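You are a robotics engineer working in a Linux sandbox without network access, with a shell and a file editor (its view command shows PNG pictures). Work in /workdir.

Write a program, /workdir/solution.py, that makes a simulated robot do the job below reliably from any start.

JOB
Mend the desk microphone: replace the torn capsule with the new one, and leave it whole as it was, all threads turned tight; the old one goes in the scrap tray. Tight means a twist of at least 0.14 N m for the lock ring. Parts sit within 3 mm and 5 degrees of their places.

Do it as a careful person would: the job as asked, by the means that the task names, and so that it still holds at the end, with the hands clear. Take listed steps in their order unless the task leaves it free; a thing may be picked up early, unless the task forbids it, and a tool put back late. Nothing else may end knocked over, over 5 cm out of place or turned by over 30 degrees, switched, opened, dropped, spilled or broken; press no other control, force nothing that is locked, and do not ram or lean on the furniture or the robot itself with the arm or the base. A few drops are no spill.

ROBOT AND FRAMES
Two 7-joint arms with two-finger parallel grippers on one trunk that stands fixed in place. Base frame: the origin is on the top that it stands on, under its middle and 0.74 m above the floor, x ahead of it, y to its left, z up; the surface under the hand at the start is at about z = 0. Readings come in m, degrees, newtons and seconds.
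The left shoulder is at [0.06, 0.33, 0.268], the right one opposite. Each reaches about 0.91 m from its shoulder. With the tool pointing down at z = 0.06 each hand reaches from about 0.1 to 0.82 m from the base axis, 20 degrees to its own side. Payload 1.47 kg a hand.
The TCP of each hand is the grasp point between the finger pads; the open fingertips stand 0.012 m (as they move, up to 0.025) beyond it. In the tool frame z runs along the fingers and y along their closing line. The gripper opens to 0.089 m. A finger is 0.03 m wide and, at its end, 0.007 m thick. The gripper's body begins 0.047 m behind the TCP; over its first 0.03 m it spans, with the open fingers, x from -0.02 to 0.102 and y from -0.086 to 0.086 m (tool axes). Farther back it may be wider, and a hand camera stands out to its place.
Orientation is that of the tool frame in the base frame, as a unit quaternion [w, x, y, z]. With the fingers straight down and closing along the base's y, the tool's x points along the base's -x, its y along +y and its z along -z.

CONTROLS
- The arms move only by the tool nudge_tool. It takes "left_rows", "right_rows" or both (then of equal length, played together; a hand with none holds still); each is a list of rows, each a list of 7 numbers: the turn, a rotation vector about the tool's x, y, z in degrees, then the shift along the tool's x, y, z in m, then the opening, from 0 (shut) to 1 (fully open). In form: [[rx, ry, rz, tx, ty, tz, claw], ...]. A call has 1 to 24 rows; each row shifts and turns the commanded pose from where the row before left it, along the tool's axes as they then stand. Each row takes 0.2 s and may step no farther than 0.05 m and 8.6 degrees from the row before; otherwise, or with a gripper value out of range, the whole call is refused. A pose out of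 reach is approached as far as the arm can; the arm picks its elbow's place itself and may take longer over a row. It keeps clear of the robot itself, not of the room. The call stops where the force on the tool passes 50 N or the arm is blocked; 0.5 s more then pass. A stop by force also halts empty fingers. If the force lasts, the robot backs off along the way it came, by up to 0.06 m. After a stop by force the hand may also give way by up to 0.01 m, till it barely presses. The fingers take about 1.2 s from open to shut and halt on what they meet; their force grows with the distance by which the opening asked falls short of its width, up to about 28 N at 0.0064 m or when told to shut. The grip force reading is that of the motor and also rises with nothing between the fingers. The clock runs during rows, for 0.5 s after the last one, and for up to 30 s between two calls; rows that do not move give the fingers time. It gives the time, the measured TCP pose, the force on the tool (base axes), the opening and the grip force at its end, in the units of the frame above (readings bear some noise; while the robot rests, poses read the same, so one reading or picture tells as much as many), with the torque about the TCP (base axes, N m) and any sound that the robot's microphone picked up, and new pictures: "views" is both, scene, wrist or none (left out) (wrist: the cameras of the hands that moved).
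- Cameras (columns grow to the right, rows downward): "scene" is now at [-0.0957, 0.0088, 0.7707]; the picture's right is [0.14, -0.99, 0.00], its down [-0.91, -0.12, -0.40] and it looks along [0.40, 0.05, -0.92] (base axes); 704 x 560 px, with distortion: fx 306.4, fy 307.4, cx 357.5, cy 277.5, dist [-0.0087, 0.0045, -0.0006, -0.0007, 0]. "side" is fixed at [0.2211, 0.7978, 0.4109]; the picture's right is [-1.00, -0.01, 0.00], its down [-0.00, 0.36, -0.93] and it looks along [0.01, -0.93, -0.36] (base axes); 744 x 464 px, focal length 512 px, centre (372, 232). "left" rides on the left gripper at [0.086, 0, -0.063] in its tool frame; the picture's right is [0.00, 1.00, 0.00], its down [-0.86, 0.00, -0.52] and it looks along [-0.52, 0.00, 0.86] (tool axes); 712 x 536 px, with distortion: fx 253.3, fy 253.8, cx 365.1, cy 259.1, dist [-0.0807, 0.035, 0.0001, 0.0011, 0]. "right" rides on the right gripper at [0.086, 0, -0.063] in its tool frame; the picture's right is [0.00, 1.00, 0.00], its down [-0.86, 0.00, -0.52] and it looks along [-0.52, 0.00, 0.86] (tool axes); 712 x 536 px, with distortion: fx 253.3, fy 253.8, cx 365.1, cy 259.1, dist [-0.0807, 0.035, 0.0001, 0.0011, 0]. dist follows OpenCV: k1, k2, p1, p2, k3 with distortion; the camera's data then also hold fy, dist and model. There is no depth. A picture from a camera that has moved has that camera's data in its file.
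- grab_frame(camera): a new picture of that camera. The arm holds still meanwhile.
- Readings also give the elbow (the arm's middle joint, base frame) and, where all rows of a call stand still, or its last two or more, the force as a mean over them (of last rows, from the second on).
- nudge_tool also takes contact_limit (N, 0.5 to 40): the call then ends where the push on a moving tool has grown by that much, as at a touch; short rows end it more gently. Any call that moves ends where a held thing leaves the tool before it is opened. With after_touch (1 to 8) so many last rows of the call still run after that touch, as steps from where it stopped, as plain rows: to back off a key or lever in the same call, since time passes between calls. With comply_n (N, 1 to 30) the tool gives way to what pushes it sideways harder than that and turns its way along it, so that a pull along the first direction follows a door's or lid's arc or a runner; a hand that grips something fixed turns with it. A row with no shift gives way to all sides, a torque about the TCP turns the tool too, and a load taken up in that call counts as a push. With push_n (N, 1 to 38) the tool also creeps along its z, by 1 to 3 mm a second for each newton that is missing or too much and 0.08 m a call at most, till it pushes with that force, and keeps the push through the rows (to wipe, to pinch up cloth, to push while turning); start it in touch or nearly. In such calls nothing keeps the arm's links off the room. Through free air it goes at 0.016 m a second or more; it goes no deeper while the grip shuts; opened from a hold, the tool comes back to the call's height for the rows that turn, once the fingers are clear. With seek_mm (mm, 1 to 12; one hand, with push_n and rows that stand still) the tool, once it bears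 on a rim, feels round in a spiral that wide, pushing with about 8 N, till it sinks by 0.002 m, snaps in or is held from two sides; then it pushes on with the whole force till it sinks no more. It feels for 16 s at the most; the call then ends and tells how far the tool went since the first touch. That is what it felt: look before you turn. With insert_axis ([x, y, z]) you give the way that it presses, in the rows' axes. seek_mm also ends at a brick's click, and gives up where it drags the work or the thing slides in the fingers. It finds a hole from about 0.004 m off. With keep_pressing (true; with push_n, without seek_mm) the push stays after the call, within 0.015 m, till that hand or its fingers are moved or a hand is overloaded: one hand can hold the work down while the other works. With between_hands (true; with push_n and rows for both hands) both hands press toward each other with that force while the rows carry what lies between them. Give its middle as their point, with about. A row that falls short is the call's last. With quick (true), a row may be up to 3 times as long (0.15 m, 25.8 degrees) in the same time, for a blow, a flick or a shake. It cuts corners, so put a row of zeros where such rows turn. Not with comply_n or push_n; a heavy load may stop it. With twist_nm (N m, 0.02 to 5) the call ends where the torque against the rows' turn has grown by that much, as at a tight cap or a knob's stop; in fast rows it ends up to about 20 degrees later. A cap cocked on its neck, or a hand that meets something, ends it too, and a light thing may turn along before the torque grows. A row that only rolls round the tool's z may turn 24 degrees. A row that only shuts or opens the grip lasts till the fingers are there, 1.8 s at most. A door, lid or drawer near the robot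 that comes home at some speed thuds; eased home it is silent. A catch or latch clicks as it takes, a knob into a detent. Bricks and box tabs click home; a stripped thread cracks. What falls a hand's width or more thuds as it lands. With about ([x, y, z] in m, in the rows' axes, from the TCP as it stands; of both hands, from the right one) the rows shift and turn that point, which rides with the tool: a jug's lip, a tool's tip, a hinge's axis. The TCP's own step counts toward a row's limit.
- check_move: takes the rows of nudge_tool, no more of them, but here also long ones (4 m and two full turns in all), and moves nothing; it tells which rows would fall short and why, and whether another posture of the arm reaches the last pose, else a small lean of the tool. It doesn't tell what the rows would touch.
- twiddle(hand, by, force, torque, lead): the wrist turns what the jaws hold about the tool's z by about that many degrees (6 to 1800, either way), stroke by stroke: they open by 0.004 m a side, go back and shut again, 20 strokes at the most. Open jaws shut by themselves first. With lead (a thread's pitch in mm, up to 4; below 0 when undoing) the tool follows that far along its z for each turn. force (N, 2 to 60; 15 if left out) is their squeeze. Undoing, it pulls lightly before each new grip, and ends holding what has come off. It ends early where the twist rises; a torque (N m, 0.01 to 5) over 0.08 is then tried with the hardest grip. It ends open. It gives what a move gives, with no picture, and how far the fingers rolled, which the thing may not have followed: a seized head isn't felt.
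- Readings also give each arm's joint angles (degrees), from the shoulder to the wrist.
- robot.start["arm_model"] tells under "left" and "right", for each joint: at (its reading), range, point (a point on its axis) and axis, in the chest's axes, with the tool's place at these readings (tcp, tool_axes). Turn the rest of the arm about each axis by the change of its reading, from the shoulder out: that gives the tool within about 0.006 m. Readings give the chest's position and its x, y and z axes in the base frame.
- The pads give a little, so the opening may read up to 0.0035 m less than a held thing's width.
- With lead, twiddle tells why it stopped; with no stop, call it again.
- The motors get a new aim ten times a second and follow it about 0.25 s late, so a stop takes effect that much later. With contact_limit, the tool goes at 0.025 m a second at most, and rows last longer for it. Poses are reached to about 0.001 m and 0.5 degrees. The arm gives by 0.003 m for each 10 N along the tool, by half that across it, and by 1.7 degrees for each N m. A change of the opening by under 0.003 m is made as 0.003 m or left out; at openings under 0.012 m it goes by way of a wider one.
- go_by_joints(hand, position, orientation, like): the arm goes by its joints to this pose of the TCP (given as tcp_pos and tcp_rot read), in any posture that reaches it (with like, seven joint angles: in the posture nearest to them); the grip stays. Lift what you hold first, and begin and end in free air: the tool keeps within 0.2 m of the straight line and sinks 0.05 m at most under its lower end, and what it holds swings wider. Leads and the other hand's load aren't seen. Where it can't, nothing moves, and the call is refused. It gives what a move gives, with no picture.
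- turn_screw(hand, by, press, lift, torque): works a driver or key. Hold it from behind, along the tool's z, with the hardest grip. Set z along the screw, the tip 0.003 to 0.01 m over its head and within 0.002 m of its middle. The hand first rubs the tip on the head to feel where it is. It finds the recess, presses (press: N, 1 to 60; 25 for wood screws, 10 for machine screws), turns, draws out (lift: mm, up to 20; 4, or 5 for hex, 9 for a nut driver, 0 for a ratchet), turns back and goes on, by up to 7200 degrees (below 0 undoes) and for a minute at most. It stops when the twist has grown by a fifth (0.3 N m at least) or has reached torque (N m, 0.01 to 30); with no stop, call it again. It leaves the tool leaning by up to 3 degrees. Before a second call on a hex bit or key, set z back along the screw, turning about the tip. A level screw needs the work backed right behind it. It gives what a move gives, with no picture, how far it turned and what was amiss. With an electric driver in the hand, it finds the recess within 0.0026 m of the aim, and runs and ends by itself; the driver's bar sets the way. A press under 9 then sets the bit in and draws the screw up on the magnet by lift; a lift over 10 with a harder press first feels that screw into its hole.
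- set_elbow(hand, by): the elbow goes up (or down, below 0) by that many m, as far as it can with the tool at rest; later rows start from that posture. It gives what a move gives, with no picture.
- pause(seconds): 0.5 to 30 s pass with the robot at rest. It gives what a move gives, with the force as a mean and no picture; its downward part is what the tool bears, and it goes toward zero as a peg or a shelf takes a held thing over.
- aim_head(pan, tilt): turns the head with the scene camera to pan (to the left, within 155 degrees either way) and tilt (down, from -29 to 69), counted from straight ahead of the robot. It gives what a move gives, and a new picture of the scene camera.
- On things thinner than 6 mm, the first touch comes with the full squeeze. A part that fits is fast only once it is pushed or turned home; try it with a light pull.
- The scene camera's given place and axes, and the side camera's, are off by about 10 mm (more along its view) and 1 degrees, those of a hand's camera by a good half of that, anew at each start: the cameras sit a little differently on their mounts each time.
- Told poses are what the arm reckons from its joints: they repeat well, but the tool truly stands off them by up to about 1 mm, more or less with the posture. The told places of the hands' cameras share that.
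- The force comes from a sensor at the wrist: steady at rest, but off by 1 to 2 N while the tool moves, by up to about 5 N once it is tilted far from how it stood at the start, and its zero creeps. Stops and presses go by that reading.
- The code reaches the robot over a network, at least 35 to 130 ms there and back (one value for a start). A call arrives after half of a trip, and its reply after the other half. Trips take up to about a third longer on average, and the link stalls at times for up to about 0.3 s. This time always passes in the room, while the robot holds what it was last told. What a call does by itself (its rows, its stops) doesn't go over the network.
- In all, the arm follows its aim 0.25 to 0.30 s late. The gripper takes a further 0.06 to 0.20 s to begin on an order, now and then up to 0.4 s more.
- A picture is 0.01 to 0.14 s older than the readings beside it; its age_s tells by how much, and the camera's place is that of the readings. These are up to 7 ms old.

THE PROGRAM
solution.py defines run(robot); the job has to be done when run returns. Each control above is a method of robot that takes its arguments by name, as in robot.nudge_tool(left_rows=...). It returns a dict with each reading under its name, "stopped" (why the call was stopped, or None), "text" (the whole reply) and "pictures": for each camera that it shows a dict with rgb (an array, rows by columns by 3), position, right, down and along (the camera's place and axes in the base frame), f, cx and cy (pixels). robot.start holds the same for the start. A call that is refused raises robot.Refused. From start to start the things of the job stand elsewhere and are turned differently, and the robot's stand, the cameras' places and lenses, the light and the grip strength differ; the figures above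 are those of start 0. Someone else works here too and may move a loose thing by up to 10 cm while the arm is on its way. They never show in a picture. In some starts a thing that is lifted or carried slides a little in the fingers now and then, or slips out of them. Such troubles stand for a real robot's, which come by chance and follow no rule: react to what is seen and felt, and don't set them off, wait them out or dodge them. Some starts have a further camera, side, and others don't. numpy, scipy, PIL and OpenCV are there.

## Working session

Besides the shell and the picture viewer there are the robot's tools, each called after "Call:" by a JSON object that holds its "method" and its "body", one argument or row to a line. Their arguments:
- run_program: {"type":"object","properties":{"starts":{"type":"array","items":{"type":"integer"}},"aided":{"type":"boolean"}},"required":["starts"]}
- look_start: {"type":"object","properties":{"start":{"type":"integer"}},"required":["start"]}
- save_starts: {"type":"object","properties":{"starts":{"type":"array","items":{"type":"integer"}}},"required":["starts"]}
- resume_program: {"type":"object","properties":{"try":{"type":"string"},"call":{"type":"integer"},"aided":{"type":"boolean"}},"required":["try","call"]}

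Start 0 reads:
clock: 0.0
left_tcp_pos: [0.3952, 0.2417, 0.3059]
left_tcp_rot: [0.0, -0.001, 1.0, -0.001]
left_contact_force: [-0.1, 0.0, -0.1]
left_wrist_torque: [0.0, -0.01, 0.0]
left_opening: 0.0889
left_grip_force: 0.0
left_joint angles: [75.6, -40.7, -44.4, 127.3, -27.2, 84.8, -138.3]
left_elbow: [0.0549, 0.4971, 0.515]
right_tcp_pos: [0.3791, -0.099, 0.3423]
right_tcp_rot: [0.001, 0.0, 1.0, 0.001]
right_contact_force: [-0.1, 0.0, 0.0]
right_wrist_torque: [0.0, -0.01, 0.0]
right_opening: 0.0889
right_grip_force: 0.0
right_joint angles: [53.3, -17.1, -14.7, 115.1, -4.3, 81.4, -140.1]
right_elbow: [0.048, -0.3681, 0.563]
chest position: [0.0001, 0.0, 0.2679]
chest axes: [[1.0, -0.0002, 0.0], [0.0002, 1.0, 0.0], [0.0, 0.0, 1.0]]
head pan, tilt: [7.8, 66.5]
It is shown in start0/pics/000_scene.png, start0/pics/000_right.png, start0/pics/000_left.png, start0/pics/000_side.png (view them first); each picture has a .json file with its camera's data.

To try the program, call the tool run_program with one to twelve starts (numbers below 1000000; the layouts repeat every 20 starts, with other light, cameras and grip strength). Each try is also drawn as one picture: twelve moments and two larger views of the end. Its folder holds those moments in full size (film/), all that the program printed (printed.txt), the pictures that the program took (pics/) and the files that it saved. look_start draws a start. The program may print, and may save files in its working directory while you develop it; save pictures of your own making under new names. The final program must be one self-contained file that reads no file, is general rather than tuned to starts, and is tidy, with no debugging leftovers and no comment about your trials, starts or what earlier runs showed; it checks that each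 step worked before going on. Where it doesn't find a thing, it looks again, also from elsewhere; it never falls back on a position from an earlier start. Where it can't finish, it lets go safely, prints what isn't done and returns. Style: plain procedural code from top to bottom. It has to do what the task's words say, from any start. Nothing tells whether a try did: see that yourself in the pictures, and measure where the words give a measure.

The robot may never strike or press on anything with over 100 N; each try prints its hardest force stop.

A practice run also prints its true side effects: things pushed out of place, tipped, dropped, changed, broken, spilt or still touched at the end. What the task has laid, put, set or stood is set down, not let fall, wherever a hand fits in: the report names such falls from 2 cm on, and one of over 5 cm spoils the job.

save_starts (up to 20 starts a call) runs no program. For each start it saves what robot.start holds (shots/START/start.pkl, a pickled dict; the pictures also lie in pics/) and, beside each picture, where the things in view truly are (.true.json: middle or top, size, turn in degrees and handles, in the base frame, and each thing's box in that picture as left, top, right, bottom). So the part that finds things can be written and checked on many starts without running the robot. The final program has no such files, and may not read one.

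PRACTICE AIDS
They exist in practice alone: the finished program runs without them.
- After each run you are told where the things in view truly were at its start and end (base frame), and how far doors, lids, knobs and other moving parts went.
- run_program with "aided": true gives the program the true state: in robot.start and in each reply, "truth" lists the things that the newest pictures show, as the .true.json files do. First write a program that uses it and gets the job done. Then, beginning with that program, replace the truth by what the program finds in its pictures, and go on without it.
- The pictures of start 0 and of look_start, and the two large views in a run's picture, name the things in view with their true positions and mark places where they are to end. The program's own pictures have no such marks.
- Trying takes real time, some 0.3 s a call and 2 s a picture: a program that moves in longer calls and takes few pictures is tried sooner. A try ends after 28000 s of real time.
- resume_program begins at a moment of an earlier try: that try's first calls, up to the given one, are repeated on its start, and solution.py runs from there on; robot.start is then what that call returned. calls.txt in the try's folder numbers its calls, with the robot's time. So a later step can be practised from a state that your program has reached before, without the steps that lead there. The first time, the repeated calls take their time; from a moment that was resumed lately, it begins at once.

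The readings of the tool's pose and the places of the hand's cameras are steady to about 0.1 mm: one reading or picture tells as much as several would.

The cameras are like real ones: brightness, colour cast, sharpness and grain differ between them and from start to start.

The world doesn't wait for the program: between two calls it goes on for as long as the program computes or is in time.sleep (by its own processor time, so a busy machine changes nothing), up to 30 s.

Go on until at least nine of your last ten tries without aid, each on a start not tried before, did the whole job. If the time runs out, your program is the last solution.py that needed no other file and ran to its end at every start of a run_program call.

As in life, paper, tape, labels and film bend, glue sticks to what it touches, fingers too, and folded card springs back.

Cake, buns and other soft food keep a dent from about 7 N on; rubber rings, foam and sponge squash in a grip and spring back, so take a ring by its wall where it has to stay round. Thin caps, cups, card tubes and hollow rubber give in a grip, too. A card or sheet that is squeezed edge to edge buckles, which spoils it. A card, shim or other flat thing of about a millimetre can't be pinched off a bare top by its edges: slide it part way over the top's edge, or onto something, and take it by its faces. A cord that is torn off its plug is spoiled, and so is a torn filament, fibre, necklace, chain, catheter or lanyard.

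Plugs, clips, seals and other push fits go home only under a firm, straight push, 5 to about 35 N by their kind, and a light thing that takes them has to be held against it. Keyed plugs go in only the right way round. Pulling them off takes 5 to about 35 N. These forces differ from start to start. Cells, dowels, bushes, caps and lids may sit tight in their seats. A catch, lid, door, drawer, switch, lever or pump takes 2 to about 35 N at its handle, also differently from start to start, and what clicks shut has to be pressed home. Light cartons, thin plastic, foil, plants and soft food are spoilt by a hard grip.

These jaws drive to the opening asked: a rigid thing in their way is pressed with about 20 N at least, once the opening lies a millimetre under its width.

```bash
cd /workdir; ls -laR . | head -50; for f in start0/pics/*.json; do echo $f; cat $f; echo; done; nproc; free -g; python3 -V
```

```text
.:
total 16
drwxr-xr-x  4 agent agent 4096 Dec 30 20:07 .
drwxr-xr-x 22 root  root  4096 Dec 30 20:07 ..
drwxr-xr-x  2 agent agent 4096 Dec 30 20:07 pics
drwxr-xr-x  3 agent agent 4096 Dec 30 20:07 start0

./pics:
total 8
drwxr-xr-x 2 agent agent 4096 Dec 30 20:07 .
drwxr-xr-x 4 agent agent 4096 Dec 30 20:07 ..

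./start0:
total 12
drwxr-xr-x 3 agent agent 4096 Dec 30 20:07 .
drwxr-xr-x 4 agent agent 4096 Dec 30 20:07 ..
drwxr-xr-x 2 agent agent 4096 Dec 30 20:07 pics

./start0/pics:
total 1940
drwxr-xr-x 2 agent agent   4096 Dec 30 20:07 .
drwxr-xr-x 3 agent agent   4096 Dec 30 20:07 ..
-rw-r--r-- 1 agent agent    274 Jan  1  1970 000_left.json
-rw-r--r-- 1 agent agent 539236 Jan  1  1970 000_left.png
-rw-r--r-- 1 agent agent    274 Jan  1  1970 000_right.json
-rw-r--r-- 1 agent agent 543905 Jan  1  1970 000_right.png
-rw-r--r-- 1 agent agent    278 Jan  1  1970 000_scene.json
-rw-r--r-- 1 agent agent 481110 Jan  1  1970 000_scene.png
-rw-r--r-- 1 agent agent    195 Jan  1  1970 000_side.json
-rw-r--r-- 1 agent agent 389361 Jan  1  1970 000_side.png
start0/pics/000_left.json
{"position": [0.3083, 0.2405, 0.3678], "right": [-0.0018, 1.0, -0.0036], "down": [0.8556, 0.0034, 0.5176], "along": [0.5177, -0.0021, -0.8556], "f": 253.3, "cx": 365.1, "cy": 259.1, "fy": 253.8, "dist": [-0.0807, 0.035, 0.0001, 0.0011, 0], "model": "radial", "age_s": 0.035}
start0/pics/000_right.json
{"position": [0.2931, -0.098, 0.4065], "right": [0.0011, 1.0, -0.0003], "down": [0.8549, -0.0008, 0.5187], "along": [0.5187, -0.0008, -0.8549], "f": 253.3, "cx": 365.1, "cy": 259.1, "fy": 253.8, "dist": [-0.0807, 0.035, 0.0001, 0.0011, 0], "model": "radial", "age_s": 0.029}
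start0/pics/000_scene.json
{"position": [-0.0957, 0.0088, 0.7707], "right": [0.1363, -0.9907, 0.0], "down": [-0.9083, -0.125, -0.3993], "along": [0.3956, 0.0544, -0.9168], "f": 306.4, "cx": 357.5, "cy": 277.5, "fy": 307.4, "dist": [-0.0087, 0.0045, -0.0006, -0.0007, 0], "model": "radial", "age_s": 0.041}
start0/pics/000_side.json
{"position": [0.2211, 0.7978, 0.4109], "right": [-1.0, -0.0086, 0.0], "down": [-0.0031, 0.3579, -0.9338], "along": [0.008, -0.9337, -0.3579], "f": 512.3, "cx": 372.0, "cy": 232.0, "age_s": 0.105}
2
               total        used        free      shared  buff/cache   available
Mem:               3           0           3           0           0           3
Swap:              0           0           0
Python 3.13.15
```

View /workdir/start0/pics/000_scene.png

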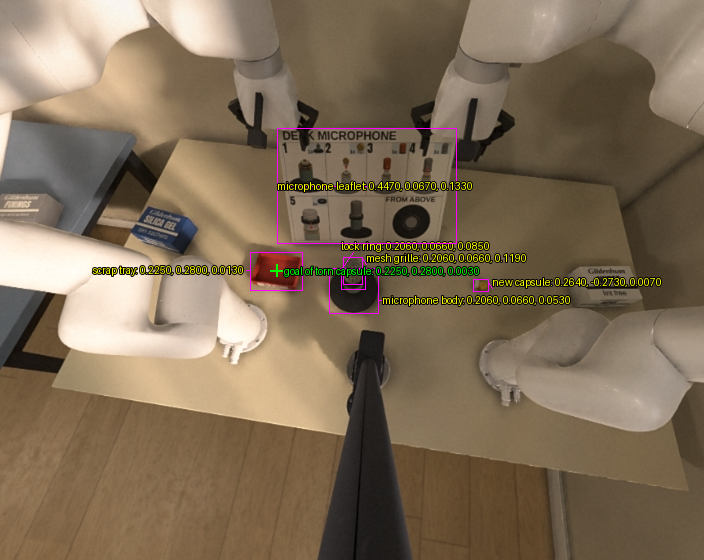

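View /workdir/start0/pics/000_right.png

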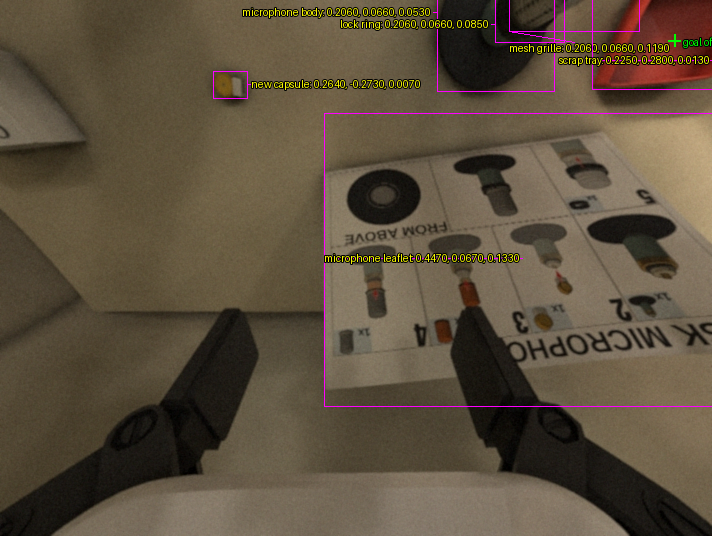

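View /workdir/start0/pics/000_left.png

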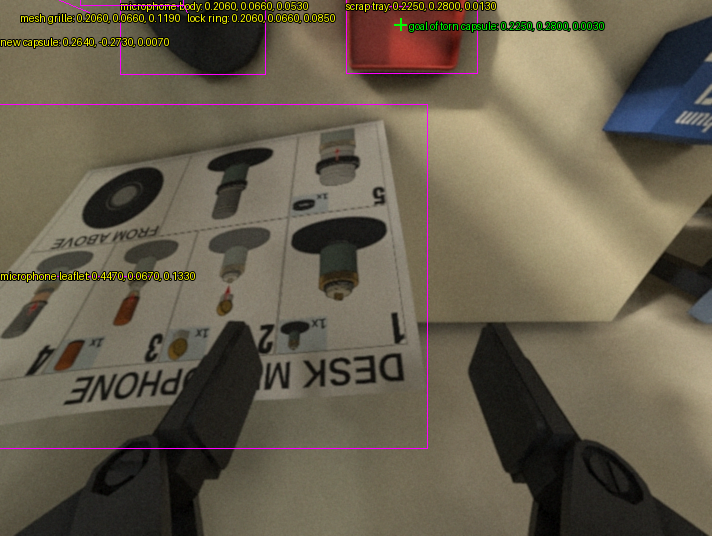

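View /workdir/start0/pics/000_side.png

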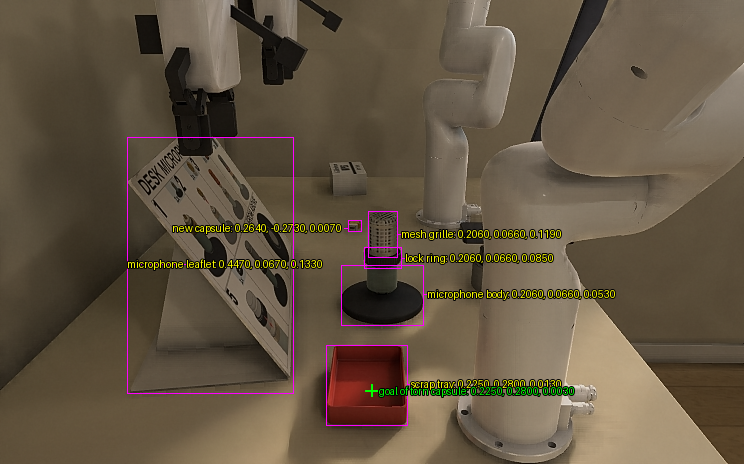

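Call:
{"method": "save_starts", "body": {
  "starts": [0,1,2,3,4,5,6,7,8,9,10,11,12,13,14,15,16,17,18,19]
}}

```text
shots/0: start.pkl, pics/000_scene.true.json, pics/000_right.true.json, pics/000_left.true.json, pics/000_side.true.json
shots/1: start.pkl, pics/000_scene.true.json, pics/000_right.true.json, pics/000_left.true.json, pics/000_side.true.json
shots/2: start.pkl, pics/000_scene.true.json, pics/000_right.true.json, pics/000_left.true.json, pics/000_side.true.json
shots/3: start.pkl, pics/000_scene.true.json, pics/000_right.true.json, pics/000_left.true.json, pics/000_side.true.json
shots/4: start.pkl, pics/000_scene.true.json, pics/000_right.true.json, pics/000_left.true.json, pics/000_side.true.json
shots/5: start.pkl, pics/000_scene.true.json, pics/000_right.true.json, pics/000_left.true.json, pics/000_side.true.json
shots/6: start.pkl, pics/000_scene.true.json, pics/000_right.true.json, pics/000_left.true.json, pics/000_side.true.json
shots/7: start.pkl, pics/000_scene.true.json, pics/000_right.true.json, pics/000_left.true.json, pics/000_side.true.json
shots/8: start.pkl, pics/000_scene.true.json, pics/000_right.true.json, pics/000_left.true.json, pics/000_side.true.json
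shots/9: start.pkl, pics/000_scene.true.json, pics/000_right.true.json, pics/000_left.true.json, pics/000_side.true.json
shots/10: start.pkl, pics/000_scene.true.json, pics/000_right.true.json, pics/000_left.true.json, pics/000_side.true.json
shots/11: start.pkl, pics/000_scene.true.json, pics/000_right.true.json, pics/000_left.true.json, pics/000_side.true.json
shots/12: start.pkl, pics/000_scene.true.json, pics/000_right.true.json, pics/000_left.true.json, pics/000_side.true.json
shots/13: start.pkl, pics/000_scene.true.json, pics/000_right.true.json, pics/000_left.true.json, pics/000_side.true.json
shots/14: start.pkl, pics/000_scene.true.json, pics/000_right.true.json, pics/000_left.true.json, pics/000_side.true.json
shots/15: start.pkl, pics/000_scene.true.json, pics/000_right.true.json, pics/000_left.true.json, pics/000_side.true.json
shots/16: start.pkl, pics/000_scene.true.json, pics/000_right.true.json, pics/000_left.true.json, pics/000_side.true.json
shots/17: start.pkl, pics/000_scene.true.json, pics/000_right.true.json, pics/000_left.true.json, pics/000_side.true.json
shots/18: start.pkl, pics/000_scene.true.json, pics/000_right.true.json, pics/000_left.true.json, pics/000_side.true.json
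shots/19: start.pkl, pics/000_scene.true.json, pics/000_right.true.json, pics/000_left.true.json, pics/000_side.true.json
```

```bash
cd /workdir; ls shots/0 shots/0/pics; cat shots/0/pics/000_scene.true.json; echo; cat shots/0/pics/000_side.true.json; python3 -c "
import pickle
s=pickle.load(open('shots/0/start.pkl','rb'))
for k,v in s.items():
    if k=='pictures':
        for c,p in v.items(): print(c,{a:(b if a!='rgb' else b.shape) for a,b in p.items()})
    else: print(k,repr(v))
"
```

```text
shots/0:
pics
start.pkl

shots/0/pics:
000_left.json
000_left.png
000_left.true.json
000_right.json
000_right.png
000_right.true.json
000_scene.json
000_scene.png
000_scene.true.json
000_side.json
000_side.png
000_side.true.json
{"time_s": 0.0, "things": [{"name": "microphone body", "centre": [0.206, 0.066, 0.053], "size": [0.132, 0.132, 0.106], "yaw": -37.0, "tilt": 0, "foot_top_z": [0.0, 0.106], "box": [329, 268, 378, 313]}, {"name": "mesh grille", "centre": [0.206, 0.066, 0.119], "size": [0.049, 0.049, 0.066], "yaw": -37.0, "tilt": 0, "foot_top_z": [0.086, 0.152], "box": [343, 257, 362, 284]}, {"name": "new capsule", "centre": [0.264, -0.273, 0.007], "size": [0.028, 0.014, 0.038], "yaw": -11.0, "tilt": 92, "foot_top_z": [-0.001, 0.014], "box": [473, 279, 488, 291]}, {"name": "lock ring", "centre": [0.206, 0.066, 0.085], "size": [0.057, 0.057, 0.016], "yaw": -37.0, "tilt": 0, "foot_top_z": [0.077, 0.093], "box": [341, 269, 365, 289]}, {"name": "scrap tray", "top": [0.225, 0.28, 0.003], "size": [0.108, 0.078], "yaw": -90.0}, {"name": "microphone leaflet", "centre": [0.447, 0.067, 0.133], "size": [0.42, 0.193, 0.265], "yaw": -82.0, "tilt": 0, "foot_top_z": [0.0, 0.265], "box": [277, 128, 456, 243]}, {"name": "scrap tray", "centre": [0.225, 0.28, 0.013], "size": [0.12, 0.09,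 0.025], "yaw": -90.0, "tilt": 0, "foot_top_z": [0.0, 0.025], "box": [250, 252, 302, 290]}]}
{"time_s": 0.0, "things": [{"name": "microphone body", "centre": [0.206, 0.066, 0.053], "size": [0.132, 0.132, 0.106], "yaw": -37.0, "tilt": 0, "foot_top_z": [0.0, 0.106], "box": [341, 265, 423, 325]}, {"name": "mesh grille", "centre": [0.206, 0.066, 0.119], "size": [0.049, 0.049, 0.066], "yaw": -37.0, "tilt": 0, "foot_top_z": [0.086, 0.152], "box": [368, 211, 397, 257]}, {"name": "new capsule", "centre": [0.264, -0.273, 0.007], "size": [0.028, 0.014, 0.038], "yaw": -11.0, "tilt": 92, "foot_top_z": [-0.001, 0.014], "box": [348, 220, 361, 231]}, {"name": "lock ring", "centre": [0.206, 0.066, 0.085], "size": [0.057, 0.057, 0.016], "yaw": -37.0, "tilt": 0, "foot_top_z": [0.077, 0.093], "box": [364, 247, 401, 268]}, {"name": "scrap tray", "top": [0.225, 0.28, 0.003], "size": [0.108, 0.078], "yaw": -90.0}, {"name": "microphone leaflet", "centre": [0.447, 0.067, 0.133], "size": [0.42, 0.193, 0.265], "yaw": -82.0, "tilt": 0, "foot_top_z": [0.0, 0.265], "box": [127, 137, 293, 393]}, {"name": "scrap tray", "centre": [0.225, 0.28, 0.013], "size": [0.12, 0.09, 0.025], "yaw": -90.0, "tilt": 0, "foot_top_z": [0.0, 0.025], "box": [326, 345, 407, 425]}]}stopped None
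text 'clock: 0.0\nleft_tcp_pos: [0.3952, 0.2417, 0.3059]\nleft_tcp_rot: [0.0, -0.001, 1.0, -0.001]\nleft_contact_force: [-0.1, 0.0, -0.1]\nleft_wrist_torque: [0.0, -0.01, 0.0]\nleft_opening: 0.0889\nleft_grip_force: 0.0\nleft_joint angles: [75.6, -40.7, -44.4, 127.3, -27.2, 84.8, -138.3]\nleft_elbow: [0.0549, 0.4971, 0.515]\nright_tcp_pos: [0.3791, -0.099, 0.3423]\nright_tcp_rot: [0.001, 0.0, 1.0, 0.001]\nright_contact_force: [-0.1, 0.0, 0.0]\nright_wrist_torque: [0.0, -0.01, 0.0]\nright_opening: 0.0889\nright_grip_force: 0.0\nright_joint angles: [53.3, -17.1, -14.7, 115.1, -4.3, 81.4, -140.1]\nright_elbow: [0.048, -0.3681, 0.563]\nchest position: [0.0001, 0.0, 0.2679]\nchest axes: [[1.0, -0.0002, 0.0], [0.0002, 1.0, 0.0], [0.0, 0.0, 1.0]]\nhead pan, tilt: [7.8, 66.5]'
clock 0.0
left_tcp_pos [0.3952, 0.2417, 0.3059]
left_tcp_rot [0.0, -0.001, 1.0, -0.001]
left_contact_force [-0.1, 0.0, -0.1]
left_wrist_torque [0.0, -0.01, 0.0]
left_opening 0.0889
left_grip_force 0.0
left_joint angles [75.6, -40.7, -44.4, 127.3, -27.2, 84.8, -138.3]
left_elbow [0.0549, 0.4971, 0.515]
right_tcp_pos [0.3791, -0.099, 0.3423]
right_tcp_rot [0.001, 0.0, 1.0, 0.001]
right_contact_force [-0.1, 0.0, 0.0]
right_wrist_torque [0.0, -0.01, 0.0]
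right_opening 0.0889
right_grip_force 0.0
right_joint angles [53.3, -17.1, -14.7, 115.1, -4.3, 81.4, -140.1]
right_elbow [0.048, -0.3681, 0.563]
chest position [0.0001, 0.0, 0.2679]
chest axes [[1.0, -0.0002, 0.0], [0.0002, 1.0, 0.0], [0.0, 0.0, 1.0]]
head pan, tilt [7.8, 66.5]
scene {'position': array([-0.0957,  0.0088,  0.7707]), 'right': array([ 0.1363, -0.9907,  0.    ]), 'down': array([-0.9083, -0.125 , -0.3993]), 'along': array([ 0.3956,  0.0544, -0.9168]), 'f': 306.4, 'cx': 357.5, 'cy': 277.5, 'fy': 307.4, 'dist': array([-0.0087,  0.0045, -0.0006, -0.0007,  0.    ]), 'model': 'radial', 'age_s': 0.041, 'rgb': (560, 704, 3)}
right {'position': array([ 0.2931, -0.098 ,  0.4065]), 'right': array([ 1.1e-03,  1.0e+00, -3.0e-04]), 'down': array([ 8.549e-01, -8.000e-04,  5.187e-01]), 'along': array([ 5.187e-01, -8.000e-04, -8.549e-01]), 'f': 253.3, 'cx': 365.1, 'cy': 259.1, 'fy': 253.8, 'dist': array([-0.0807,  0.035 ,  0.0001,  0.0011,  0.    ]), 'model': 'radial', 'age_s': 0.029, 'rgb': (536, 712, 3)}
left {'position': array([0.3083, 0.2405, 0.3678]), 'right': array([-0.0018,  1.    , -0.0036]), 'down': array([0.8556, 0.0034, 0.5176]), 'along': array([ 0.5177, -0.0021, -0.8556]), 'f': 253.3, 'cx': 365.1, 'cy': 259.1, 'fy': 253.8, 'dist': array([-0.0807,  0.035 ,  0.0001,  0.0011,  0.    ]), 'model': 'radial', 'age_s': 0.035, 'rgb': (536, 712, 3)}
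side {'position': array([0.2211, 0.7978, 0.4109]), 'right': array([-1.    , -0.0086,  0.    ]), 'down': array([-0.0031,  0.3579, -0.9338]), 'along': array([ 0.008 , -0.9337, -0.3579]), 'f': 512.3, 'cx': 372.0, 'cy': 232.0, 'age_s': 0.105, 'rgb': (464, 744, 3)}
arm_model {'left': {'at': [75.57, -40.69, -44.41, 127.31, -27.17, 84.8, -138.28], 'range': [[-175.0, 175.0], [-116.0, 118.0], [-175.0, 175.0], [-3.0, 181.0], [-175.0, 175.0], [-95.0, 178.0], [-175.0, 175.0]], 'point': [[0.06, 0.33, 0.0], [0.06, 0.33, 0.0], [0.0124, 0.515, 0.2222], [0.0551, 0.4966, 0.2466], [0.3383, 0.2926, 0.2847], [0.3383, 0.2926, 0.2847], [0.3952, 0.242, 0.1878]], 'axis': [[0.0, 0.0, -1.0], [0.9685, 0.2492, 0.0], [0.1625, -0.6315, -0.7582], [0.5596, 0.6919, -0.4563], [-0.7449, 0.6612, 0.0892], [0.6638, 0.7479, -0.0017], [0.0001, 0.0021, 1.0]], 'slides': [False, False, False, False, False, False, False], 'tcp': [0.3952, 0.2417, 0.038], 'tool_axes': [[-1.0, -0.0023, 0.0001], [-0.0023, 1.0, -0.0021], [-0.0001, -0.0021, -1.0]]}, 'right': {'at': [53.31, -17.1, -14.66, 115.07, -4.3, 81.44, -140.08], 'range': [[-175.0, 175.0], [-116.0, 118.0], [-175.0, 175.0], [-3.0, 181.0], [-175.0, 175.0], [-95.0, 178.0], [-175.0, 175.0]], 'point': [[0.06, -0.33, 0.0], [0.06, -0.33, 0.0], [0.0085, -0.3991, 0.2801], [0.0482, -0.3681, 0.295], [0.3205, -0.1479, 0.321], [0.3205, -0.1479, 0.321], [0.3789, -0.099, 0.2241]], 'axis': [[0.0, 0.0, 1.0], [-0.8019, 0.5975, 0.0], [-0.1756, -0.2357, 0.9558], [-0.6312, 0.772, 0.0744], [0.7587, 0.6345, -0.1474], [-0.6415, 0.7671, 0.0002], [0.001, 0.0011, -1.0]], 'slides': [False, False, False, False, False, False, False], 'tcp': [0.3791, -0.0989, 0.0743], 'tool_axes': [[-1.0, 0.0003, -0.001], [0.0003, 1.0, 0.0011], [0.001, 0.0011, -1.0]]}}
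```

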